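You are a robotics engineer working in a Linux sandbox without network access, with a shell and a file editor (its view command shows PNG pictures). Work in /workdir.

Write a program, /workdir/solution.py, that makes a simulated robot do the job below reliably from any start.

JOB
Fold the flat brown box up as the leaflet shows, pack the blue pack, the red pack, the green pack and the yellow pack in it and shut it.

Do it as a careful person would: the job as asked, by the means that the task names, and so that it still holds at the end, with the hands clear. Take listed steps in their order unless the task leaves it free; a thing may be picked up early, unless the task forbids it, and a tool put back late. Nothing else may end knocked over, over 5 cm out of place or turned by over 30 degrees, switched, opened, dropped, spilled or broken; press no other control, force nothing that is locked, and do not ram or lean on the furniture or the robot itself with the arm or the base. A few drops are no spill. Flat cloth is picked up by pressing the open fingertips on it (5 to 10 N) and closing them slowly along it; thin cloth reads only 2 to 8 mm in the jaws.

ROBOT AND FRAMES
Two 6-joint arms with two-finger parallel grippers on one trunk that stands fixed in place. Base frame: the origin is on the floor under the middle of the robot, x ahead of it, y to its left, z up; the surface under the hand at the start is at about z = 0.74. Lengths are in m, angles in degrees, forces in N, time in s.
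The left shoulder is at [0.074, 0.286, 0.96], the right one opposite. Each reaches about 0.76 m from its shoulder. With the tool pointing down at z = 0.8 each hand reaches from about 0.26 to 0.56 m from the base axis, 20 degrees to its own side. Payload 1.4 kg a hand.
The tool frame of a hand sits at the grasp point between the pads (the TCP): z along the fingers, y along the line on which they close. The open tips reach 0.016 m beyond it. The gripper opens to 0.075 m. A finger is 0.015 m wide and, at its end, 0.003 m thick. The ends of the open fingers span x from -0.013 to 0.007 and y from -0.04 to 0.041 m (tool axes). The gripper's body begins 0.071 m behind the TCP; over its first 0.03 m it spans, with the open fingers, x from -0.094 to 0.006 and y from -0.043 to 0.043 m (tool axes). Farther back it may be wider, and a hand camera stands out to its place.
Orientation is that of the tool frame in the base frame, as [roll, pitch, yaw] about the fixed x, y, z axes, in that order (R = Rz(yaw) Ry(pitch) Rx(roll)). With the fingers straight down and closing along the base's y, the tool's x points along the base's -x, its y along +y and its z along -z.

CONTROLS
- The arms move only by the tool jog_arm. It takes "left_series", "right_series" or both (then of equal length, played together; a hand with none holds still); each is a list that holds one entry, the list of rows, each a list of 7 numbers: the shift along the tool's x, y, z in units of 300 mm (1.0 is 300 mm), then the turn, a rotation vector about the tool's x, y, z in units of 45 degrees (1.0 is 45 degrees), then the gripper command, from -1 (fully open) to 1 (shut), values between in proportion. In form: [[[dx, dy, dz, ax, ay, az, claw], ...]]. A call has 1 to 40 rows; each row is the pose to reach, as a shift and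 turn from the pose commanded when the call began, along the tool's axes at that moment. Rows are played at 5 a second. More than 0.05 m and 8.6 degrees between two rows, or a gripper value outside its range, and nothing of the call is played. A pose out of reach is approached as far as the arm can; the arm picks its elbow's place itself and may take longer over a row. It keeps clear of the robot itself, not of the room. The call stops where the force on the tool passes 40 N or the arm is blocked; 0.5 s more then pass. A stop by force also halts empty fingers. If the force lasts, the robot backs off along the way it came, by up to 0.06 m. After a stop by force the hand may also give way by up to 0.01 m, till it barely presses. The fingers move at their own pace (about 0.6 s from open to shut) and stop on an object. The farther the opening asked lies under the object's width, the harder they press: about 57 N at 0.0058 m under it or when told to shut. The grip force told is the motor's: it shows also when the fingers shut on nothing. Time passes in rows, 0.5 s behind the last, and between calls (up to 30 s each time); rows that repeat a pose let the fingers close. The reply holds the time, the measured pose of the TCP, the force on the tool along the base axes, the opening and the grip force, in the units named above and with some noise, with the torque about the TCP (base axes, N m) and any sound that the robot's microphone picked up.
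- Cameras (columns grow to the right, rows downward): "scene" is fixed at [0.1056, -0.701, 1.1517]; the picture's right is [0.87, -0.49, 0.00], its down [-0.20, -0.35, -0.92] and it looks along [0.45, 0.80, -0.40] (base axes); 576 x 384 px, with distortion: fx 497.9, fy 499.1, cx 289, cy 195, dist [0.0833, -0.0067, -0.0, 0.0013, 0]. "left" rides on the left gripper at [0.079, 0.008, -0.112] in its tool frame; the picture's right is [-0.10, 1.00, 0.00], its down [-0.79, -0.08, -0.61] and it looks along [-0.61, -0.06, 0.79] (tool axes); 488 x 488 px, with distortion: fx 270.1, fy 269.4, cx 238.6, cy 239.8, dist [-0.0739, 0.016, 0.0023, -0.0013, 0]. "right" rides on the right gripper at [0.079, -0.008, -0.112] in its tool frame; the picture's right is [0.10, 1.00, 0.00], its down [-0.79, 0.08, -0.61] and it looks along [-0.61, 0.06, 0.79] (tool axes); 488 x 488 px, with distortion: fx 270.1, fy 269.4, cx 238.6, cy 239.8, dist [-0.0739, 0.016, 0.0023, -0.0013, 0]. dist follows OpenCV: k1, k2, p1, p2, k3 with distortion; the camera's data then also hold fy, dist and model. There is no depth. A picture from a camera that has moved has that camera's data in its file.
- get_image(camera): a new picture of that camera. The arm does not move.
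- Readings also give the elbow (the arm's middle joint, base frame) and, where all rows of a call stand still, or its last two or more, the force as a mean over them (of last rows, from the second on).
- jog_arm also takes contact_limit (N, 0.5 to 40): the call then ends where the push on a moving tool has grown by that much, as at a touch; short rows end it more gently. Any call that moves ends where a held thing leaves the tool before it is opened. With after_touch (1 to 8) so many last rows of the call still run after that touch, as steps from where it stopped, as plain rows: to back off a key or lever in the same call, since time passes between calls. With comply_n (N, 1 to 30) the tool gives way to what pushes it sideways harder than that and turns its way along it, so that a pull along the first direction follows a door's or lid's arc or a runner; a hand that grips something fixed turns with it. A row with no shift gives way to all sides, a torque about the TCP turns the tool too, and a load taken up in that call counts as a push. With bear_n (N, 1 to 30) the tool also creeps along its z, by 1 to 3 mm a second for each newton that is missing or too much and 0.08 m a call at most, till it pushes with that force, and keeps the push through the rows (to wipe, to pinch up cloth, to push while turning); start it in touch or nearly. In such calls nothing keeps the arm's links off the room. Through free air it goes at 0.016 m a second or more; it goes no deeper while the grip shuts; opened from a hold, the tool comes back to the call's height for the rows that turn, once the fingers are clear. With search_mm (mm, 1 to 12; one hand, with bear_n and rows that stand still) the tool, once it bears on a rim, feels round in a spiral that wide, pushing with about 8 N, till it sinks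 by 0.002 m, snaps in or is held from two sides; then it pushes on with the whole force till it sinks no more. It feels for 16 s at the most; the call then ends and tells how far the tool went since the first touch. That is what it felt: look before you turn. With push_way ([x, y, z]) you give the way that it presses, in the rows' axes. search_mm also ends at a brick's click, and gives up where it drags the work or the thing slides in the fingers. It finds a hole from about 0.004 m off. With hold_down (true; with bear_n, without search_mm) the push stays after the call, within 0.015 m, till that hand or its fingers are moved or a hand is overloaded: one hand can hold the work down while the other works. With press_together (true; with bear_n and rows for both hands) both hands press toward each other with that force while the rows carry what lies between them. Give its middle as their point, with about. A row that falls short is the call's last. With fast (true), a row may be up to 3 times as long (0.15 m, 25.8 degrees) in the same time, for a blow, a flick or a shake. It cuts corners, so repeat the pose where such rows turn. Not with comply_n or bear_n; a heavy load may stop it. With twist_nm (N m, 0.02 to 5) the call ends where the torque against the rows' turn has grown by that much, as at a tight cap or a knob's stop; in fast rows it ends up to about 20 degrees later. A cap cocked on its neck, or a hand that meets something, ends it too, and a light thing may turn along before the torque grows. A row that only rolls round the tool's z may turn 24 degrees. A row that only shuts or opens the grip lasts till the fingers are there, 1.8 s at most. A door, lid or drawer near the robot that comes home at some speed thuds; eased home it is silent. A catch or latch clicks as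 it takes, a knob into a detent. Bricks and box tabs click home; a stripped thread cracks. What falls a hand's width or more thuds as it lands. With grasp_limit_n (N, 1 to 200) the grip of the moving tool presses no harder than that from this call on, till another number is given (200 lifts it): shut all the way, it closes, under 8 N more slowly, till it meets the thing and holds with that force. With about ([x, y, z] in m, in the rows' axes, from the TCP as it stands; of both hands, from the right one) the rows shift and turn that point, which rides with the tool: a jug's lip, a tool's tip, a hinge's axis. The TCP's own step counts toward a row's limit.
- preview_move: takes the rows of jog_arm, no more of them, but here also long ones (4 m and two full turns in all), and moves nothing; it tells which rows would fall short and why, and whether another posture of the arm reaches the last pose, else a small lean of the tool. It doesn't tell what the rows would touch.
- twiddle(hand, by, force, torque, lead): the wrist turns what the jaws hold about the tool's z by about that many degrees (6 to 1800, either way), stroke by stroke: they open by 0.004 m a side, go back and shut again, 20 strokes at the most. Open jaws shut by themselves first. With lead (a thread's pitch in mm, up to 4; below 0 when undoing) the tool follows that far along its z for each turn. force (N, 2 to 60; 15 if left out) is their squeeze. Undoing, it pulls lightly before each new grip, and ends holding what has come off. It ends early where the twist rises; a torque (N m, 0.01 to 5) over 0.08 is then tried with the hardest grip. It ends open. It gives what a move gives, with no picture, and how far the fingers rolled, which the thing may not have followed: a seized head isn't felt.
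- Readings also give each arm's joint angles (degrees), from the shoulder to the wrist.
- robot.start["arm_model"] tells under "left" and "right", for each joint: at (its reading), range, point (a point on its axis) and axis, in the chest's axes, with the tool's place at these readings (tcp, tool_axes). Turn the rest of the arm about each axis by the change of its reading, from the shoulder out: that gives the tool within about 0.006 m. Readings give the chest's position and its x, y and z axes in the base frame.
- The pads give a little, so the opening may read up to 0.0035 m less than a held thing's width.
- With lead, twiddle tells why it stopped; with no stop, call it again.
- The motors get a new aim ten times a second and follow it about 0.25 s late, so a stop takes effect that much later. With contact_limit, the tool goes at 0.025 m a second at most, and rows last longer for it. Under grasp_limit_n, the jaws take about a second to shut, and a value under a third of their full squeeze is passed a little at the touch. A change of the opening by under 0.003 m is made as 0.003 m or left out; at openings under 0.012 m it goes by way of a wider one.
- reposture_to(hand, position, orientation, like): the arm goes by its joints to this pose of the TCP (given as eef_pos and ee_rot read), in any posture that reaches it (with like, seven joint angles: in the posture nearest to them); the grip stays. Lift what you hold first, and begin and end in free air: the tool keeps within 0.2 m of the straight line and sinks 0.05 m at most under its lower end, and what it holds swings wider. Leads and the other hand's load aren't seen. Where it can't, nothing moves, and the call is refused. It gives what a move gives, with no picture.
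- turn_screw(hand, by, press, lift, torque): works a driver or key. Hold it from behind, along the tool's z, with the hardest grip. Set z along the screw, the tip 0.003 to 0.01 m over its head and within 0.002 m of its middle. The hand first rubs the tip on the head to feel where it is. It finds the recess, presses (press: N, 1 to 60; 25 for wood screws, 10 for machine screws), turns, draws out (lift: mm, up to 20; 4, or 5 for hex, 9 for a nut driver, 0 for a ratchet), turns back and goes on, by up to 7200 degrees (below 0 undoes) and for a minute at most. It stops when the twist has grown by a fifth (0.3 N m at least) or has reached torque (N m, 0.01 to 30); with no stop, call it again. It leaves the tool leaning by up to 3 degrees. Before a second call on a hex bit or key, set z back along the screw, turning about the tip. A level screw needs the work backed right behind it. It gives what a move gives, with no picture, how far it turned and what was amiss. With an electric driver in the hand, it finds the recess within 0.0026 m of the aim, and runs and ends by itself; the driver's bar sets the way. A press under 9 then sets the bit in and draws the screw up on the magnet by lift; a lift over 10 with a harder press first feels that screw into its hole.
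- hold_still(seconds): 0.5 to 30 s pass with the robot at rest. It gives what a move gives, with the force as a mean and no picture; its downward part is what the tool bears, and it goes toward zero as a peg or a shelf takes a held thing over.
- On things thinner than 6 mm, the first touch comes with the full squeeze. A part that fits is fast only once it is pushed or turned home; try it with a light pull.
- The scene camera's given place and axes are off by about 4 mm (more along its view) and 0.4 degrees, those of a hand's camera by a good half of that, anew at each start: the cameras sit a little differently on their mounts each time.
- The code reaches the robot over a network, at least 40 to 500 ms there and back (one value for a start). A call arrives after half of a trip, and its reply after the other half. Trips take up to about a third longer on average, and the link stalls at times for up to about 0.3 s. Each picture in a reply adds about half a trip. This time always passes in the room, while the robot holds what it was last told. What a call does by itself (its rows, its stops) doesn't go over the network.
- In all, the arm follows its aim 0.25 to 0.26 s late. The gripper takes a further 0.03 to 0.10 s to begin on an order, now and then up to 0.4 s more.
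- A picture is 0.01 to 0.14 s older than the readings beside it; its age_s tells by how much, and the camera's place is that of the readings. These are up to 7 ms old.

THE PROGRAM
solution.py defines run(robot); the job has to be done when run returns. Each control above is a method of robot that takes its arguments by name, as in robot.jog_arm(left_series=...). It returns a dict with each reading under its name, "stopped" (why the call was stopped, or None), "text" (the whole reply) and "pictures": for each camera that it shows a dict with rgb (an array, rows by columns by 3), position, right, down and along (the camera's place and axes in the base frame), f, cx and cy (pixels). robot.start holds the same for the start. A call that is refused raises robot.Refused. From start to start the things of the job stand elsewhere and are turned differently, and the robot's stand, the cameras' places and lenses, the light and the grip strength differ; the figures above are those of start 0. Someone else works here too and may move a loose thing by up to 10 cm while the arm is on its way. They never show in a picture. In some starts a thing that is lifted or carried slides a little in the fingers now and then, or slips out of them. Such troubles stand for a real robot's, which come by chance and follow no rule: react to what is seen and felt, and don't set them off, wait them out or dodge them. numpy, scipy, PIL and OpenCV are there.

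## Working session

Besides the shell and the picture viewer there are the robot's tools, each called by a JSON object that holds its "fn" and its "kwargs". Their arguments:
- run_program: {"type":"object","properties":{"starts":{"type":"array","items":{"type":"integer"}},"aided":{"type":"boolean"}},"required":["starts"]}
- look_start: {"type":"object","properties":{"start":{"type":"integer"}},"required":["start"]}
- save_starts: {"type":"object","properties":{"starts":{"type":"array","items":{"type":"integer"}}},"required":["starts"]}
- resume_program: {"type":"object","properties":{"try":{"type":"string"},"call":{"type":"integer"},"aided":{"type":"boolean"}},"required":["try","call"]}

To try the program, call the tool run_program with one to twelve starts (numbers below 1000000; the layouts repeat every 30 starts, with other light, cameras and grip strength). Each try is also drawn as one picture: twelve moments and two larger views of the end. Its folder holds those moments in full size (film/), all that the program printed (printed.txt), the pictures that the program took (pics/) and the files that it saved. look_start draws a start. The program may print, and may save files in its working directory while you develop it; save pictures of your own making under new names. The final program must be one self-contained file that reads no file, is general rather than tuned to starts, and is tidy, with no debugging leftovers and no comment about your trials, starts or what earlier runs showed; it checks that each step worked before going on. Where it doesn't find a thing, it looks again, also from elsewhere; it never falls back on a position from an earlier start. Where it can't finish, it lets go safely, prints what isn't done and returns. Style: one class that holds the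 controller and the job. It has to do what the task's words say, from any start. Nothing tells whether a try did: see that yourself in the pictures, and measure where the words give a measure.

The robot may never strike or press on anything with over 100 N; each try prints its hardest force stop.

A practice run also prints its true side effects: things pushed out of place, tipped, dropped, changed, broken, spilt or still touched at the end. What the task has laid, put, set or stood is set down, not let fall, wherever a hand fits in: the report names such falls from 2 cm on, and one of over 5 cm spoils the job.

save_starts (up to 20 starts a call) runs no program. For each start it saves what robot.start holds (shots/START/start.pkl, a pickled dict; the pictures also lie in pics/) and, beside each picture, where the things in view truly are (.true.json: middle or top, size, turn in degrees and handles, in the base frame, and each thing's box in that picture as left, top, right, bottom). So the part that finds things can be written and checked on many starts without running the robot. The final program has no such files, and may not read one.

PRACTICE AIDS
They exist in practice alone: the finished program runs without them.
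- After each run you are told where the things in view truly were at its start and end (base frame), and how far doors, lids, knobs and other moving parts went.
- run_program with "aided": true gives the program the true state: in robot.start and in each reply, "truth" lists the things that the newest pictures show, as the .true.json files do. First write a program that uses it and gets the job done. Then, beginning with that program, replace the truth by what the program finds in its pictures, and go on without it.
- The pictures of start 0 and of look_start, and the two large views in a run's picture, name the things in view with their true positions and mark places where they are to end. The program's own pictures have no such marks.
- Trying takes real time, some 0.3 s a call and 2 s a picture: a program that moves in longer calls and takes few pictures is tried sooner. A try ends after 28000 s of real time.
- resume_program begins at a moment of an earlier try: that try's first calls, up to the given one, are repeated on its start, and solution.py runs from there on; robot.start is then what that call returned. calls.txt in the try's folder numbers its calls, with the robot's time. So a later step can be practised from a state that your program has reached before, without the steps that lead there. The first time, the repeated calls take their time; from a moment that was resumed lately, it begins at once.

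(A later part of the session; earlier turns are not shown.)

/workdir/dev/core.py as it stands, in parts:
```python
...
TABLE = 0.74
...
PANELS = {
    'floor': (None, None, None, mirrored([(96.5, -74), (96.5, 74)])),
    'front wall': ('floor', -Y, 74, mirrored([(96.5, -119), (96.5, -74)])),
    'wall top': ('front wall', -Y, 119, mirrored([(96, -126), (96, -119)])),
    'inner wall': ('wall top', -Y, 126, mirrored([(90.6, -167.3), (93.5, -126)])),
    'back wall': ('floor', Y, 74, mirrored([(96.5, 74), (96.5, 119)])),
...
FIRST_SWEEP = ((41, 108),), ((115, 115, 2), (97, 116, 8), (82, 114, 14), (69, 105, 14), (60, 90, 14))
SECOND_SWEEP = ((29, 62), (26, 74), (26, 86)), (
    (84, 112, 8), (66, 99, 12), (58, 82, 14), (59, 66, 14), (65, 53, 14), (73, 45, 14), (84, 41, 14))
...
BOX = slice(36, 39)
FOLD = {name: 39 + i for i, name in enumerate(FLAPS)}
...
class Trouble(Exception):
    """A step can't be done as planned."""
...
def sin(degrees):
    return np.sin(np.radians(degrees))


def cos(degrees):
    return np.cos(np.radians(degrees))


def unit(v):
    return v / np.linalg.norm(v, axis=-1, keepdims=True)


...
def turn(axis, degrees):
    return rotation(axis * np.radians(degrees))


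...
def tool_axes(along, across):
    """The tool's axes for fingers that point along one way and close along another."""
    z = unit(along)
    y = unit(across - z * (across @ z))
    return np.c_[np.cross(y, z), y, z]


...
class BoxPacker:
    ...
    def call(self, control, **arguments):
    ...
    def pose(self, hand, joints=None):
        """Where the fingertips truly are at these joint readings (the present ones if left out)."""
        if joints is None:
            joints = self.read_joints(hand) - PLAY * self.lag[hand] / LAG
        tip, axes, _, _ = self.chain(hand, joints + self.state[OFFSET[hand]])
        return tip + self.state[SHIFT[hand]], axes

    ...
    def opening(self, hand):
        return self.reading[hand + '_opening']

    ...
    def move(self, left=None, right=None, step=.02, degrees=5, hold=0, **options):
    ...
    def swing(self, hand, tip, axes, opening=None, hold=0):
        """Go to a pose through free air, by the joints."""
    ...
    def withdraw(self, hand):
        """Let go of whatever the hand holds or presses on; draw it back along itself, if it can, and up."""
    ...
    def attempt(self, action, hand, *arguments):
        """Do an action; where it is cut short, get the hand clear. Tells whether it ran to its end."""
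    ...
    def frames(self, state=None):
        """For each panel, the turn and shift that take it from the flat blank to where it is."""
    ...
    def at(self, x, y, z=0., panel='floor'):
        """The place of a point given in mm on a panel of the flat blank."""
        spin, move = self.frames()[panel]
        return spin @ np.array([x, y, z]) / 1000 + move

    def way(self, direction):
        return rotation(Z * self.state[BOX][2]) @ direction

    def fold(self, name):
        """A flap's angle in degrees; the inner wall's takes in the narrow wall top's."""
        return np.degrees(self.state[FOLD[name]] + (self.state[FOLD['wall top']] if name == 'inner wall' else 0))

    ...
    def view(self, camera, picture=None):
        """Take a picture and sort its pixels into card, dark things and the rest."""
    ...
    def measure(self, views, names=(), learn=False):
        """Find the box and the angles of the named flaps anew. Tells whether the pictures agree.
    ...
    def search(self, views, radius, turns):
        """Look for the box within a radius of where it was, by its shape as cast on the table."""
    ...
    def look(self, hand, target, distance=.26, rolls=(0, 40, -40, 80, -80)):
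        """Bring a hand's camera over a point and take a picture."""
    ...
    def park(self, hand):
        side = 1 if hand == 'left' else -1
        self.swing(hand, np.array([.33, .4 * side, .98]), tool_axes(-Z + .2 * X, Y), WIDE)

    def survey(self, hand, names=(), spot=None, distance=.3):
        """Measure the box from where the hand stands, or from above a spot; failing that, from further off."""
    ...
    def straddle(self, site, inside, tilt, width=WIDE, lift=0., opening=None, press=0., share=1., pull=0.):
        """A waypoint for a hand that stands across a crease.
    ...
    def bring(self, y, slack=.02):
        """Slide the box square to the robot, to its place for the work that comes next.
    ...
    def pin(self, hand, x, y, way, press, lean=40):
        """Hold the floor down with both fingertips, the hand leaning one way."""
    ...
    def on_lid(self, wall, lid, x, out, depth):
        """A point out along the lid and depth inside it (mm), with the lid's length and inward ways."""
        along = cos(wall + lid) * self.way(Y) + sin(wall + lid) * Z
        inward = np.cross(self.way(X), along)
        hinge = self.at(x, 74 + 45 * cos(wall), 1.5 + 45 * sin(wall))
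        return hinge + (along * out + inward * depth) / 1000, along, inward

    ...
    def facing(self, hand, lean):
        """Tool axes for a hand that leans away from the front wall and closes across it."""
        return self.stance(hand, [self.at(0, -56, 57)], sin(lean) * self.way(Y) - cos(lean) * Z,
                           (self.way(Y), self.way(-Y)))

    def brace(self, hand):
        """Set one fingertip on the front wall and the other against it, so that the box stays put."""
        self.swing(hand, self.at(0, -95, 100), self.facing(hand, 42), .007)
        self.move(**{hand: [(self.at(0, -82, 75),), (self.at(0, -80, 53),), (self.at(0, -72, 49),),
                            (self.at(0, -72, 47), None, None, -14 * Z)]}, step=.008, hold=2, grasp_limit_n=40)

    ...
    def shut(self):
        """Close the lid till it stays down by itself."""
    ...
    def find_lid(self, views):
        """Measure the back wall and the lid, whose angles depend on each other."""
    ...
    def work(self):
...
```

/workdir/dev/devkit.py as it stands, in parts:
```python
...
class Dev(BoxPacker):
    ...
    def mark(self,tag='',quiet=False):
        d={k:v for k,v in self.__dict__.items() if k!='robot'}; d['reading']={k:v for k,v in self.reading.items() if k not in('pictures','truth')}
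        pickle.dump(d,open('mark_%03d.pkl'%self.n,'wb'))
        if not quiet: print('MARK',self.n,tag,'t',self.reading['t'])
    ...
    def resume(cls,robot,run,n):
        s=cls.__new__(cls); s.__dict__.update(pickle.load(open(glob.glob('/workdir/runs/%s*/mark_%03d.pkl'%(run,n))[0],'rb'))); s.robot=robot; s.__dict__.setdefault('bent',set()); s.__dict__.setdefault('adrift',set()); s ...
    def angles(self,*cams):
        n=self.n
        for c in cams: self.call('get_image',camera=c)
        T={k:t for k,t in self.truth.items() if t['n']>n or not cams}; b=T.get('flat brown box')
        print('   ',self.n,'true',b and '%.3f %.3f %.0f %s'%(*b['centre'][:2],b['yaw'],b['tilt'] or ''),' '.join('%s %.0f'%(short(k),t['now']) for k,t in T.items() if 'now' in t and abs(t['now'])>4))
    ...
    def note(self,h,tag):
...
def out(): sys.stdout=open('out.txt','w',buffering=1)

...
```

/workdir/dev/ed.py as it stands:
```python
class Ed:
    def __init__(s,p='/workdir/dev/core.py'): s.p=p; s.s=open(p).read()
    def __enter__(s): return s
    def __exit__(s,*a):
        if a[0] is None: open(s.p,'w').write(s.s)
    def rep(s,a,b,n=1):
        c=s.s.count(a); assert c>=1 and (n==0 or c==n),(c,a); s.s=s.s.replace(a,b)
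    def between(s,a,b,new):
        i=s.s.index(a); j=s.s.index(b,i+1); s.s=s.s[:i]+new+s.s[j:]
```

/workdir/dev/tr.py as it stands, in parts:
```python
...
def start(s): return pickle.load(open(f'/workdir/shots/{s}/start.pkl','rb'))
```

```bash
cd /workdir/dev; cat > e2.py <<'E'
from ed import Ed
with Ed() as e:
    e.between("    def brace(self, hand):", "    # ---------------------------------------------------------------- the packs", '''    def brace(self, hand):
        """Lay the shut fingers across the top of the front wall, so that the box stays put."""
        self.swing(hand, self.at(0, -75, 105), self.facing(hand, 70), .003)
        self.move(**{hand: [(self.at(0, -56, 70),), (self.at(0, -54, 52),), (self.at(0, -54, 48),),
                            (None, None, None, -12 * Z)]}, step=.008, hold=2, grasp_limit_n=40)

    def strays(self, hand):
        """How far the fingertips are from where they were sent, in mm along the box's axes."""
        return (self.pose(hand)[0] - self.pose(hand, self.joints[hand])[0]) @ self.frames()['floor'][0] * 1000

    def close_lid(self):
        """Push the lid over from behind with one hand while the other steers its flap inside."""
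        def push(wall, lid, tilt, force=0., drag=0., out=65, off=0):
            point, along, inward = self.on_lid(wall, lid, 0, out, -3 - off)
            across = cos(tilt) * self.way(Y) - sin(tilt) * Z
            axes = turn(across, -.4 * tilt) @ tool_axes(np.cross(across, self.way(X)), across)
            return point, axes, .003, force * inward + drag * along

        def tuck(y, z, force=0.):
            return self.at(0, y, z), self.facing('right', 25), .003, force * (self.way(Y) + .4 * Z)

        def lid_angle():
            _, y, z = (self.pose('left')[0] - self.at(0, 74, 46.5)) @ self.frames()['floor'][0]
            return np.degrees(np.arctan2(-y, z)) + 2

        wall, lid, flap = self.fold('back wall'), self.fold('lid'), min(self.fold('lid flap'), 70)
        aim = goal = np.interp(flap, (35, 60), (72, 64))
        self.brace('right')
        self.note('right', 'braced')
        self.swing('left', *push(wall, lid, 35, out=175, off=42)[:3], hold=2)
        self.move(left=[push(wall, lid, 45, out=135, off=36), push(wall, lid, 45, out=90, off=18)])
        self.note('left', 'behind')
        self.move(left=[push(max(wall, 55), lid, 45, 1, out=72), push(max(wall, 75), min(lid + 3, 40), 38, 2)]
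                  + [push(90, angle, 22, 3, 1) for angle in np.linspace(min(lid + 10, 45), aim - 5, 4)],
                  step=.008, hold=1)
        self.note('left', 'over')
        aim -= 5
        for _ in range(3):
            if abs(goal - lid_angle()) > 2:
                aim += np.clip(goal - lid_angle(), -10, 10)
                self.move(left=push(90, aim, 22, 3, 1), step=.004, hold=1)
                self.note('left', 'over %.0f %.0f' % (aim, lid_angle()))
        lid = lid_angle()
        if abs(lid - goal) > 7:
            raise Trouble('the lid does not come over')
        edge = 74 - 138 * sin(lid) - 36.6 * sin(lid + flap)
        level = max(26.5 + 138 * cos(lid) + 36.6 * cos(lid + flap), 56)
        self.move(right=[(self.at(0, -54, 51), None, None, np.zeros(3)), (self.at(0, -112, 56),),
                         tuck(edge - 28, level)], step=.01, hold=2)
        self.note('right', 'before')
        self.move(left=[push(90, aim, 22, 3, 1), push(90, aim + 2, 22, 6, 3)],
                  right=[tuck(edge + 2, level), tuck(-50, level - 4, 5)], step=.005, hold=2)
        self.note('right', 'folded')
        _, y, z = self.strays('right')
        if y > 18 or y < -25:
            raise Trouble('the flap is not caught')
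        force = 5 - y / 7
        self.move(right=tuck(-50, level - 4, force), step=.005, hold=2)
        self.note('right', 'folded')
        self.move(left=push(90, 82, 22, 18, 3), right=tuck(-56, 53, force + .5), step=.003, hold=3)
        self.note('right', 'entered')
        self.note('left', 'entered %.0f' % lid_angle())
        self.move(left=[push(90, 82, 22, 12, 2), push(90, 84, 22, 9, 1), push(90, 91, 22, 11)],
                  right=[tuck(-59, 55, 3), tuck(-72, 72), tuck(-110, 110)], step=.006, hold=3)
        self.note('left', 'pressed')
        self.move(left=[push(90, 90, 22), push(90, 90, 22, off=80)], step=.01)

''')
    e.between("    def shut(self):", "    def find_lid(self, views):", '''    def shut(self):
        """Close the lid till it stays down by itself."""
        if 'lid' not in self.bent:
            self.survey('left', spot=(0, 30))
            self.bring(.19, .015)
            self.bent |= {'lid'}
        for _ in range(4):
            self.mark('before close')
            try:
                self.close_lid()
            except Trouble as trouble:
                self.note(trouble, 'trouble')
                self.withdraw('right')
                self.withdraw('left')
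                self.attempt(self.lift, 'left')
            self.park('right')
            self.call('hold_still', seconds=3)
            views = [self.look('left', self.at(0, 20, 30), .3), self.view('scene')]
            self.find_lid(views)
            self.note('left', 'measured')
            if self.fold('back wall') + self.fold('lid') > 173:
                return
        raise Trouble('the lid does not stay shut')

    def lift(self, hand):
        tip = self.pose(hand)[0]
        self.move(**{hand: (tip + Z * max(TABLE + .22 - tip[2], 0),)})

''')
    # creasing
    e.rep("""        first = min(inside, .03)
""","""        first = min(inside, .03)
        above, now = self.straddle(site, first, -3, lift=height), self.pose(hand)
        if np.linalg.norm(above[0] - now[0]) > .05 or np.linalg.norm(above[1] - now[1]) > .6:
            self.swing(hand, *self.straddle(site, first, -3, lift=height + .01)[:3])
""")
    e.between("        if self.fold(name) > goal:\n            return\n        self.swing(hand, *self.straddle(self.site", "        self.bent |= {name}", """        if self.fold(name) > goal:
            return
        flattened = 0
""")
    e.rep("""            if self.fold(name) > goal or flattened > 1:
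                return""","""            if flattened > 1 or self.fold(name) > goal and (flattened or furthest < 180):
                return""")
    e.rep("""                trials = np.tile(found, (27, 1))
                trials[:, FOLD[name]] = np.radians(np.arange(-10, 125, 5))""","""                trials = np.tile(found, (24, 1))
                trials[:, FOLD[name]] = np.radians(np.arange(-10, 110, 5))""")
    e.rep("""        self.state = found if good else before
""","""        found[BOX.stop:] = np.minimum(found[BOX.stop:], np.radians(105))
        self.state = found if good else before
""")
    # ears
    e.rep("unit(unit(span) + Z * .055)","unit(unit(span) + Z * .085)")
    e.rep("""            anchors, path = SECOND_SWEEP if self.fold(name) > 32 else FIRST_SWEEP
""","""                out = max(45 * cos(self.fold(PANELS[name][0])) - 6, 0) * np.array([1, .5, 0])
                anchors, path = FIRST_SWEEP[0] + out[:2], FIRST_SWEEP[1] + np.outer((1, .7, .5, .3, .3), out)
            else:
                anchors, path = SECOND_SWEEP
""")
    # survey keeps its state if it fails
    e.rep("""            return
        for spot, radius, angle in (((0, 30), .03, 12), ((0, -40), .12, 30), ((0, 100), .15, 60)):
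            views.insert(0, self.look(hand, self.at(*spot), .3))
            both = views + [self.view('scene')]
            self.search(both, radius, range(-angle, angle + 1, 3))
            if self.measure(both, names):
                return
""","""            return
        for spot, radius, angle in (((0, 30), .03, 12), ((0, -40), .12, 30), ((0, 100), .15, 60)):
            views.insert(0, self.look(hand, self.at(*spot), .3))
            both, before = views + [self.view('scene')], self.state.copy()
            self.search(both, radius, range(-angle, angle + 1, 3))
            if self.measure(both, names):
                return
            self.state = before
""")
    e.rep("""        self.note(hand, 'gripped')
        self.move(**{hand: ways[2:]}""","""        self.note(hand, 'gripped')
        if self.opening(hand) > .008 or self.pose(hand)[0][2] > grip[2] + .015:
            raise Trouble('the %s is not in the fingers' % side)
        self.move(**{hand: ways[2:]}""")
    # pin
    e.rep("self.pin('left', -38, 10, self.way(Y), 22)","self.pin('left', -12, 25, self.way(Y), 24)")
    e.rep("self.swing(hand, spot + Z * .08, axes, .03)","self.swing(hand, spot + Z * .08, axes, .04)")
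    e.rep("""(tip - axes[:, 2] * .006, None, None, np.zeros(3)), (tip - axes[:, 2] * .11,),
                        (self.at(72, 60, 110),)])""","""(tip - axes[:, 2] * .015, None, None, np.zeros(3)), (tip - axes[:, 2] * .11,),
                        (self.at(72, 60, 110),)])""")
E
python3 e2.py; python3 -c "import core"; cd ..; ./mk 075_start2 435 shut '' '.' ''
```

```text
(no output)
```

```bash
cd /workdir; for s in 2 5 9 27 12; do echo $s $(grep -c preview runs/075_start$s/calls.txt); done; sed -n 432,440p runs/075_start2/calls.txt | cut -c1-100; cat > cn <<'E'
#!/usr/bin/env python3
# cn RUN_startS mark -> call number incl. previews
import sys,re
L=[l for l in open('/workdir/runs/%s/calls.txt'%sys.argv[1]) if re.match(r'\s*\d+',l)]
n=0
for l in L:
    if 'preview' not in l: n+=1
    if n==int(sys.argv[2]): print(l[:100]); break
E
chmod +x cn; ./cn 075_start2 435; head -3 runs/075_start2/calls.txt | cut -c1-200
```

```text
2 1
5 1
9 1
27 1
12 1
432 1012.7 s jog_arm
433 1013.0 s get_image
434 1015.0 s jog_arm
435 1015.3 s get_image
436 1015.7 s get_image
437 1020.0 s jog_arm
438 1023.8 s jog_arm
439 1027.1 s jog_arm
440 1029.8 s jog_arm
436 1015.7 s get_image

1 4.4 s jog_arm
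2 7.2 s jog_arm
3 7.5 s get_image
```

```bash
cd /workdir; cat >> dev/devkit.py <<'E'
def auto(robot):
    """Resume from the newest mark whose time and joints match robot.start."""
    t=robot.start['t']
    if t==0: return Dev(robot)
    S=os.getcwd().split('_')[-1]
    for f in sorted(glob.glob('/workdir/runs/*_%s/mark_*.pkl'%S),reverse=True):
        d=pickle.load(open(f,'rb'))
        if abs(d['reading']['t']-t)<.8 and np.allclose(d['reading']['left_eef_pos'],robot.start.get('left_eef_pos',d['reading']['left_eef_pos']),atol=.002):
            print('resumed',f,d['reading']['t'],t); return Dev.resume(robot,f.split('/')[-2],int(f[-7:-4]) if f[-8]=='_' else int(f[-8:-4]))
    raise SystemExit('no mark at %s'%t)
E
cat > mk2 <<'E'
#!/bin/bash
# mk2 begin until spy extra : dev solution.py that resumes from whichever mark matches
cat > /workdir/solution.py <<EOT
import sys; sys.path.insert(0,'/workdir/dev')
from devkit import *
def run(robot):
    out(); b=auto(robot)
    b.spy='$3'; b.begin='$1' or None; b.until='$2' or None
    $4
    b.work(); b.angles('left','scene')
EOT
E
chmod +x mk2; ./mk2 shut '' '.' "b.bent.add('lid')"; for a in "2 435" "5 429" "9 451" "27 503"; do set -- $a; ./cn 075_start$1 $2; done; python3 - <<'E'
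import pickle
for s,n in ((2,435),(5,429),(9,451),(27,503)): print(pickle.load(open(f'/workdir/runs/075_start{s}/mark_{n}.pkl','rb'))['reading']['t'])
E
```

```text
436 1015.7 s get_image

430 899.9 s get_image

452 940.9 s get_image

504 1079.5 s get_image

1015.0
899.7
940.7
1079.2
```

{"fn": "resume_program", "kwargs": {"try": "075_start2", "call": 436, "aided": true}}

```text
start 2: the program ran to its end; ended at 1074 s after 29 calls; force stops 0; side effects: none; picture: runs/076_start2/film.png
truly, at the start (base frame, m): flat brown box middle [0.476, 0.093, 0.741], turned -10.0 degrees; blue pack middle [0.39, -0.184, 0.755], turned -106.0 degrees; flat brown box inside top [0.476, 0.094, 0.743], turned -10.0 degrees; red pack middle [0.357, -0.336, 0.754], turned -83.0 degrees; green pack middle [0.598, -0.235, 0.75], turned -100.0 degrees; yellow pack middle [0.592, -0.311, 0.749], turned -106.0 degrees; flat brown box left front ear middle [0.342, 0.015, 0.741], turned to -0.0 degrees (shut 90.0, open 0.0); flat brown box left side middle [0.359, 0.113, 0.741], turned to 0.0 degrees (shut 90.0, open 0.0); flat brown box left back ear middle [0.375, 0.207, 0.741], turned to 0.0 degrees (shut 90.0, open 0.0); flat brown box front wall middle [0.46, -0.003, 0.741], turned to -0.0 degrees (shut 90.0, open 0.0); flat brown box wall top middle [0.455, -0.028, 0.741], turned to -0.0 degrees (shut 90.0, open 0.0); flat brown box inner wall middle [0.451, -0.053, 0.741], turned to 0.0 degrees (shut 90.0, open 0.0); flat brown box back wall middle [0.492, 0.188, 0.741], turned to -0.0 degrees (shut 90.0, open 0.0); flat brown box left lid wing middle [0.401, 0.299, 0.741], turned to 0.0 degrees (shut 90.0, open 0.0); flat brown box right front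 ear middle [0.577, -0.025, 0.741], turned to -0.0 degrees (shut 90.0, open 0.0); flat brown box right side middle [0.593, 0.072, 0.741], turned to 0.0 degrees (shut 90.0, open 0.0)
truly, at the end (base frame, m): flat brown box inside top [0.429, 0.181, 0.743], turned -3.0 degrees; flat brown box left back ear middle [0.362, 0.254, 0.764], turned to 90.1 degrees (shut 90.0, open 0.0); flat brown box back wall middle [0.433, 0.254, 0.764], turned to 87.7 degrees (shut 90.0, open 0.0); flat brown box left lid wing middle [0.337, 0.189, 0.766], turned to 87.6 degrees (shut 90.0, open 0.0); flat brown box left side middle [0.333, 0.185, 0.764], turned to 89.7 degrees (shut 90.0, open 0.0); flat brown box lid middle [0.43, 0.186, 0.783], turned to 95.0 degrees (shut 90.0, open 0.0); flat brown box wall top middle [0.425, 0.109, 0.787], turned to 78.3 degrees (shut 90.0, open 0.0); flat brown box right side middle [0.526, 0.174, 0.764], turned to 89.7 degrees (shut 90.0, open 0.0); flat brown box inner wall middle [0.426, 0.112, 0.766], turned to 100.6 degrees (shut 90.0, open 0.0); flat brown box front wall middle [0.425, 0.105, 0.764], turned to 89.5 degrees (shut 90.0, open 0.0)
truly, parts that move: flat brown box left front ear turns from 90 (shut) to 0 (open) degrees: -0 at the start, -27.8 to 152 on the way, 89.6 at the end; flat brown box left side turns from 90 (shut) to 0 (open) degrees: 0 at the start, 0 to 148.2 on the way, 89.7 at the end; flat brown box left back ear turns from 90 (shut) to 0 (open) degrees: 0 at the start, -27.9 to 162.7 on the way, 90.1 at the end; flat brown box front wall turns from 90 (shut) to 0 (open) degrees: -0 at the start, -0.1 to 91.5 on the way, 89.5 at the end; flat brown box wall top turns from 90 (shut) to 0 (open) degrees: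 -0 at the start, -0 to 80.3 on the way, 78.3 at the end; flat brown box inner wall turns from 90 (shut) to 0 (open) degrees: 0 at the start, 0 to 124.1 on the way, 100.6 at the end; flat brown box back wall turns from 90 (shut) to 0 (open) degrees: -0 at the start, -0.6 to 90.6 on the way, 87.7 at the end; flat brown box left lid wing turns from 90 (shut) to 0 (open) degrees: 0 at the start, 0 to 164.8 on the way, 87.6 at the end
```

{"fn": "resume_program", "kwargs": {"try": "075_start9", "call": 452, "aided": true}}

```text
start 9: the program ran to its end; ended at 1236 s after 166 calls; force stops 0; side effects: none; picture: runs/077_start9/film.png
truly, at the start (base frame, m): flat brown box middle [0.475, 0.093, 0.741], turned 9.0 degrees; blue pack middle [0.586, -0.176, 0.755], turned 123.0 degrees; flat brown box inside top [0.474, 0.095, 0.743], turned 9.0 degrees; red pack middle [0.44, -0.226, 0.754], turned -90.0 degrees; green pack middle [0.595, -0.289, 0.75], turned -20.0 degrees; yellow pack middle [0.75, -0.247, 0.749], turned 48.0 degrees; flat brown box left side middle [0.357, 0.075, 0.741], turned to 0.0 degrees (shut 90.0, open 0.0); flat brown box left back ear middle [0.342, 0.17, 0.741], turned to 0.0 degrees (shut 90.0, open 0.0); flat brown box left front ear middle [0.373, -0.024, 0.741], turned to -0.0 degrees (shut 90.0, open 0.0); flat brown box back wall middle [0.46, 0.189, 0.741], turned to -0.0 degrees (shut 90.0, open 0.0); flat brown box front wall middle [0.49, -0.003, 0.741], turned to -0.0 degrees (shut 90.0, open 0.0); flat brown box left lid wing middle [0.337, 0.265, 0.741], turned to 0.0 degrees (shut 90.0, open 0.0); flat brown box wall top middle [0.494, -0.028, 0.741], turned to -0.0 degrees (shut 90.0,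 open 0.0); flat brown box inner wall middle [0.498, -0.053, 0.741], turned to 0.0 degrees (shut 90.0, open 0.0); flat brown box lid middle [0.445, 0.279, 0.741], turned to -0.0 degrees (shut 90.0, open 0.0); flat brown box right side middle [0.592, 0.112, 0.741], turned to 0.0 degrees (shut 90.0, open 0.0)
truly, at the end (base frame, m): flat brown box middle [0.459, -0.07, 0.741], turned 37.0 degrees; blue pack middle [0.5, -0.071, 0.758], turned -145.0 degrees; flat brown box inside top [0.458, -0.069, 0.743], turned 37.0 degrees; red pack middle [0.476, -0.043, 0.757], turned 26.0 degrees; green pack middle [0.431, -0.122, 0.753], turned 43.0 degrees; yellow pack middle [0.416, -0.083, 0.752], turned -164.0 degrees; flat brown box left side middle [0.381, -0.128, 0.764], turned to 88.6 degrees (shut 90.0, open 0.0); flat brown box wall top middle [0.501, -0.127, 0.787], turned to 78.3 degrees (shut 90.0, open 0.0); flat brown box left lid wing middle [0.331, -0.048, 0.825], turned to 100.3 degrees (shut 90.0, open 0.0); flat brown box front wall middle [0.503, -0.13, 0.764], turned to 89.5 degrees (shut 90.0, open 0.0); flat brown box inner wall middle [0.499, -0.124, 0.766], turned to 100.6 degrees (shut 90.0, open 0.0); flat brown box right lid wing middle [0.474, 0.059, 0.825], turned to 100.2 degrees (shut 90.0, open 0.0); flat brown box lid flap middle [0.403, 0.005, 0.906], turned to 35.6 degrees (shut 90.0, open 0.0); flat brown box left back ear middle [0.362, -0.061, 0.765], turned to 103.2 degrees (shut 90.0, open 0.0); flat brown box lid middle [0.392, 0.019, 0.824], turned to 77.4 degrees (shut 90.0, open 0.0)
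truly, parts that move: flat brown box left side turns from 90 (shut) to 0 (open) degrees: 0 at the start, 0 to 142.9 on the way, 88.6 at the end; flat brown box left back ear turns from 90 (shut) to 0 (open) degrees: 0 at the start, -18.5 to 172 on the way, 103.2 at the end; flat brown box left front ear turns from 90 (shut) to 0 (open) degrees: -0 at the start, -18.5 to 140 on the way, 89.6 at the end; flat brown box back wall turns from 90 (shut) to 0 (open) degrees: -0 at the start, -0.1 to 90.6 on the way, 18.6 at the end; flat brown box front wall turns from 90 (shut) to 0 (open) degrees: -0 at the start, -0.1 to 91.3 on the way, 89.5 at the end; flat brown box left lid wing turns from 90 (shut) to 0 (open) degrees: 0 at the start, 0 to 172 on the way, 100.3 at the end; flat brown box wall top turns from 90 (shut) to 0 (open) degrees: -0 at the start, -0 to 79.6 on the way, 78.3 at the end; flat brown box inner wall turns from 90 (shut) to 0 (open) degrees: 0 at the start, 0 to 122.1 on the way, 100.6 at the end
```

```bash
cd /workdir; for d in $(ls runs | tail -2); do echo "## $d"; ./t $d . 45 400 | sed -E 's/ (LBE|RBE|LFE|RFE|FW|WT|IW|LS|RS|LLW|RLW) -?[0-9]+//g' | cut -c1-130; tail -3 runs/$d/printed.txt; done
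```

```text
## 076_start2
resumed /workdir/runs/075_start2/mark_435.pkl 1015.0 1015.7
===== shut the lid
MARK 435 before close t 1015.0
braced 437 r tip [1.5 -56. 45.3] err [1.5 -2. -2.7] F [-3. -5. 13.] w 2.5 N 0.1
 438 true 0.433 0.196 -1 BW 42
behind 440 l tip [-3.3 186.6 67.6] err [0. 0. 0.] F [1. 2. -0.] w 4.0 N 0.0
 441 true 0.433 0.196 -1 LF 53 BW 43
over 442 l tip [-3.8 20.9 76.9] err [-3.8 1.1 -5.7] F [0. 2. 2.] w 4.0 N 0.1
 443 true 0.433 0.196 -1 LF 53 LID 61 BW 91
before 444 r tip [-1.5 -104.9 64. ] err [0. 0. 0.] F [-2. -1. -0.] w 3.5 N 0.0
 445 true 0.433 0.190 -1 LF 53 LID 61 BW 91
folded 446 r tip [-1.3 -57.4 54.2] err [-1.3 -7.4 -9.3] F [-2. -7. -4.] w 3.0 N 0.1
 447 true 0.433 0.190 -1 LF 98 LID 60 BW 91
folded 448 r tip [-1.4 -52.7 55.7] err [-1.4 -2.7 -7.9] F [-2. -7. -5.] w 3.0 N 0.0
 449 true 0.433 0.190 -1 LF 104 LID 60 BW 91
entered 450 r tip [-4.7 -56.1 43.3] err [-4.7 -0.1 -9.7] F [3. -3. -5.] w 2.5 N 0.1
 451 true 0.433 0.190 -1 LF 121 LID 78 BW 91
entered 82 451 l tip [-5.3 10.4 57.4] err [-5.3 0.3 -1.2] F [0. 7. 23.] w 3.7 N 0.1
 452 true 0.433 0.190 -1 LF 121 LID 78 BW 91
pressed 453 l tip [-6.5 6.2 44.8] err [-6.5 -2.8 -3.5] F [1. 1. 17.] w 3.5 N 0.1
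 454 true 0.429 0.179 -3 LF 85 LID 95 BW 88
 460 true 0.429 0.179 -3 LF 85 LID 95 BW 88
 est [0.93 0.85] [0.424 0.175] -3 BW 87 LID 90 LF 53
MARK 460 DONE shut the lid t 1067.9
 464 true 0.429 0.179 -3 LF 85 LID 95 BW 88
## 077_start9
resumed /workdir/runs/075_start9/mark_451.pkl 940.7 940.9
===== shut the lid
MARK 451 before close t 940.7
braced 453 r tip [-1.2 -55.4 47.4] err [-1.2 -1.4 -0.6] F [-2. -4. 15.] w 1.7 N 0.0
 454 true 0.439 0.195 1
behind 456 l tip [-7. 182.8 71.9] err [0. 0. 0.] F [1. 0. 0.] w 4.1 N 0.0
 457 true 0.440 0.195 1 LF 55 BW 46
over 458 l tip [-3.5 20.4 76.6] err [-3.5 0.6 -5.9] F [-0. 1. 2.] w 3.8 N 0.1
 459 true 0.440 0.195 1 LF 55 LID 63 BW 91
before 460 r tip [-5.2 -106.8 53.3] err [0. 0. 0.] F [-2. -1. -0.] w 2.9 N 0.1
 461 true 0.438 0.147 -1 LF 55 LID 48 BW 84
folded 462 r tip [-0.2 -44.8 71.6] err [-0.2 5.2 10.4] F [-3. -7. -1.] w 2.6 N 0.1
 463 true 0.439 0.145 0 LF 91 LID 28 BW 89
folded 464 r tip [-0.1 -45. 71.4] err [-0.1 5. 10.3] F [-1. -6. 0.] w 2.6 N 0.1
 465 true 0.439 0.145 0 LF 91 LID 28 BW 89
entered 466 r tip [0.9 -32.5 70.5] err [0.9 23.5 17.5] F [3. 1. -0.] w 2.9 N 0.1
 467 true 0.443 0.098 10 LF 62 LID 40 BW 58
entered 118 467 l tip [-40.2 12.9 16.9] err [-40.2 2.8 -41.6] F [-0. 1. 1.] w 4.1 N 0.1
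 468 true 0.443 0.098 10 LF 62 LID 40 BW 59
pressed 469 l tip [-30. 24. 13.2] err [-30. 15.1 -35.2] F [0. 0. 0.] w 4.1 N 0.1
 470 true 0.443 0.098 10 LF 62 LID 37 BW 59
 482 true 0.443 0.097 10 LF 61 LID 79 BW 20
 est [0.94 0.95 0.88] [0.443 0.097] 10 BW 24 LID 76 LF 70
MARK 482 before close t 991.4
braced 484 r tip [-1. -57. 45.7] err [-1. -3. -2.3] F [-3. -1. 14.] w 2.3 N 0.2
 485 true 0.443 0.097 10 LF 61 LID 80
behind 487 l tip [-12.3 110. 128.9] err [0. 0. 0.] F [-2. -1. 8.] w 19.7 N 2.7
 488 true 0.443 0.097 10 LF 104 LID 93
over 489 l tip [2.4 14.2 81.4] err [2.4 -5.7 -1.2] F [-1. 2. 2.] w 4.1 N 0.0
 490 true 0.443 0.097 10 LF 62 LID 92 BW 63
over 61 64 491 l tip [2.4 12.9 78.6] err [2.4 -5.6 -1.8] F [-1. 1. 1.] w 4.1 N 0.1
 492 true 0.443 0.097 10 LF 62 LID 94 BW 63
before 493 r tip [-1.5 -104.9 60.4] err [0. 0. 0.] F [-3. -1. 0.] w 3.5 N 0.1
 494 true 0.446 0.077 9 LF 62 LID 98 BW 54
folded 495 r tip [0.7 -52.6 48.5] err [0.7 -2.6 -8.3] F [-2. -6. -4.] w 2.9 N 0.1
 496 true 0.446 0.077 9 LF 94 LID 98 BW 53
folded 497 r tip [0.4 -51.4 48.5] err [0.4 -1.4 -8.3] F [-1. -6. -5.] w 2.9 N 0.1
 498 true 0.446 0.077 9 LF 95 LID 98 BW 53
entered 499 r tip [-1.4 -55.4 43.9] err [-1.4 0.6 -9.1] F [3. -4. -3.] w 2.9 N 0.1
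 500 true 0.445 0.075 10 LF 58 LID 129 BW 24
entered 81 500 l tip [-1.2 21.7 56.6] err [-1.2 11.7 -1.9] F [-1. 9. 23.] w 4.1 N 0.0
 501 true 0.445 0.075 10 LF 58 LID 129 BW 24
pressed 502 l tip [-0.7 15.1 50.9] err [-0.7 6.2 2.5] F [-1. 4. 20.] w 3.8 N 0.0
 503 true 0.445 0.074 10 LF 48 LID 129 BW 33
 509 true 0.446 0.065 11 LF 57 LID 78 BW 25
```

```bash
cd /workdir; ls; wc -l dev/core.py; cat solution.py; cat mk2; cat dev/devkit.py
```

```text
cn
dev
mk
mk2
o
pics
runs
s
shots
solution.py
start0
t
v
1505 dev/core.py
import sys; sys.path.insert(0,'/workdir/dev')
from devkit import *
def run(robot):
    out(); b=auto(robot)
    b.spy='.'; b.begin='shut' or None; b.until='' or None
    b.bent.add('lid')
    b.work(); b.angles('left','scene')
#!/bin/bash
# mk2 begin until spy extra : dev solution.py that resumes from whichever mark matches
cat > /workdir/solution.py <<EOT
import sys; sys.path.insert(0,'/workdir/dev')
from devkit import *
def run(robot):
    out(); b=auto(robot)
    b.spy='$3'; b.begin='$1' or None; b.until='$2' or None
    $4
    b.work(); b.angles('left','scene')
EOT
import sys,pickle,os,time,glob,json,copy
from core import *
np.set_printoptions(precision=4,suppress=True,linewidth=200)
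def deg(a): return np.degrees(a).round(1)
def mm(a): return (np.asarray(a)*1e3).round(1)
def short(k): return ''.join(w[0] for w in k.split()).upper() if k!='lid' else 'LID'
class Dev(BoxPacker):
    n=0; truth={}; keep=True; spy=True; shares=None
    def call(self,control,**a):
        r=super().call(control,**a)
        if control!='preview_move': self.n+=1
        if r.get('truth'): self.truth={**self.truth,**{t['name'].replace('flat brown box ',''):dict(t,n=self.n) for t in r['truth']}}
        if control not in('get_image','preview_move'):
            extra=[l for l in r['text'].split('\n') if not l.startswith(('t:','left_','right_','chest','left joints allow','right joints allow','stops so far'))]
            if extra or r['stopped']: print('  call',self.n,r['stopped'],extra)
        return r
    begin=None; until=None
    def skip(self,words):
        if self.begin and self.begin not in words: return True
        self.begin=None
        if self.until and self.until in words: self.begin='never'; return True
        print('=====',words); return False
    def view(self,camera,picture=None):
        v=super().view(camera,picture)
        if self.keep: pickle.dump(dict(view={k:x for k,x in v.items() if k not in('card','dark','greyness','colour','bright')},state=self.state,doubt=self.doubt,truth=self.truth,n=self.n),open('view_%03d_%s.pkl'%(self.n,camera),'wb'))
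        return v
    def mark(self,tag='',quiet=False):
        d={k:v for k,v in self.__dict__.items() if k!='robot'}; d['reading']={k:v for k,v in self.reading.items() if k not in('pictures','truth')}
        pickle.dump(d,open('mark_%03d.pkl'%self.n,'wb'))
        if not quiet: print('MARK',self.n,tag,'t',self.reading['t'])
    @classmethod
    def resume(cls,robot,run,n):
        s=cls.__new__(cls); s.__dict__.update(pickle.load(open(glob.glob('/workdir/runs/%s*/mark_%03d.pkl'%(run,n))[0],'rb'))); s.robot=robot; s.__dict__.setdefault('bent',set()); s.__dict__.setdefault('adrift',set()); s.__dict__.setdefault('packs',{}); s.__dict__.setdefault('clicks',0); s.__dict__.setdefault('stowed',set()); return s
    def angles(self,*cams):
        n=self.n
        for c in cams: self.call('get_image',camera=c)
        T={k:t for k,t in self.truth.items() if t['n']>n or not cams}; b=T.get('flat brown box')
        print('   ',self.n,'true',b and '%.3f %.3f %.0f %s'%(*b['centre'][:2],b['yaw'],b['tilt'] or ''),' '.join('%s %.0f'%(short(k),t['now']) for k,t in T.items() if 'now' in t and abs(t['now'])>4))
    def take_truth(self,pose=True):
        b=self.truth['flat brown box']
        if pose: self.state[BOX]=b['centre'][0],b['centre'][1],np.radians(b['yaw'])
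        for k in FLAPS:
            if k in self.truth: self.state[FOLD[k]]=np.radians(self.truth[k]['now'])
    def est(self): print('    est',self.shares,self.state[BOX][:2].round(3),round((deg(self.state[BOX][2])+180)%360-180),' '.join('%s %.0f'%(short(k),self.fold(k)) for k in FLAPS if abs(self.fold(k))>4))
    def local(self,p): R,t=self.frames()['floor']; return mm((p-t)@R)
    def show(self,h,tag=''):
        p,R=self.pose(h); c,C=self.pose(h,self.joints[h])
        print(tag,self.n,h[0],'tip',self.local(p),'err',mm((p-c)@self.frames()['floor'][0]),'rot',deg(rotation_vector(R@C.T)),'F',self.force(h).round(),'w',mm(self.opening(h)),'N',self.reading[h+'_finger_force'])
    def note(self,h,tag):
        if tag=='miss': self.miss=round(h,2); return
        if tag=='pack':
            c,R,size=self.packs[h]; t=self.truth.get(h+' pack'); print('   ',self.n,h,'miss',self.miss,c[:2],round(np.degrees(np.arctan2(R[1,0],R[0,0]))%180),size[2],t and ('true',t['centre'],t['yaw']%180,t['tilt'],'err',mm(c[:2]-t['centre'][:2]))); return
        if tag=='shares': self.shares=np.round(h,2); return
        if tag=='trouble': print('  TROUBLE',self.n,h); return
        if tag=='measured': self.angles(); self.est(); self.mark(quiet=True); return
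        self.show(h,tag)
        if self.spy and (self.spy is True or re.search(self.spy,tag)): self.angles(h)
    def _site(self,h,name):
        r=super().site(h,name); self.last_site=(self.local(r[0][0]),r[0][2:],r[1]); return r
    def draw(self,v,name=None):
        im=cv2.resize(v['rgb'][...,::-1],None,fx=2,fy=2,interpolation=cv2.INTER_CUBIC)
        px=self.edges(v,self.eye(v),self.state)[0]
        for p in px: cv2.circle(im,tuple(np.round((p*2+.5)*4).astype(int).tolist()),4,(0,0,255),-1,cv2.LINE_AA,2)
        if name: cv2.imwrite(name,im)
        return im
def offline(s,cls=Dev):
    from tr import start
    class R: Refused=KeyError
    r=R(); r.start=start(s%30); b=cls(r); b.keep=False; return b
def out(): sys.stdout=open('out.txt','w',buffering=1)

def load_view(b,path):
    d=pickle.load(open(path,'rb')); v=d['view']; keep=b.keep; b.keep=False
    w=BoxPacker.view(b,'scene',v); w.update(v); b.keep=keep
    return w,d
def sheet(ims,cols=2,name='/workdir/v/a.png',scale=1):
    ims=[cv2.resize(i,None,fx=scale,fy=scale,interpolation=cv2.INTER_AREA) for i in ims]
    h=max(i.shape[0] for i in ims); w=max(i.shape[1] for i in ims)
    M=np.zeros((h*((len(ims)+cols-1)//cols),w*min(cols,len(ims)),3),'u1')
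    for k,i in enumerate(ims): M[k//cols*h:k//cols*h+i.shape[0],k%cols*w:k%cols*w+i.shape[1]]=i
    cv2.imwrite(name,M)
def auto(robot):
    """Resume from the newest mark whose time and joints match robot.start."""
    t=robot.start['t']
    if t==0: return Dev(robot)
    S=os.getcwd().split('_')[-1]
    for f in sorted(glob.glob('/workdir/runs/*_%s/mark_*.pkl'%S),reverse=True):
        d=pickle.load(open(f,'rb'))
        if abs(d['reading']['t']-t)<.8 and np.allclose(d['reading']['left_eef_pos'],robot.start.get('left_eef_pos',d['reading']['left_eef_pos']),atol=.002):
            print('resumed',f,d['reading']['t'],t); return Dev.resume(robot,f.split('/')[-2],int(f[-7:-4]) if f[-8]=='_' else int(f[-8:-4]))
    raise SystemExit('no mark at %s'%t)
```

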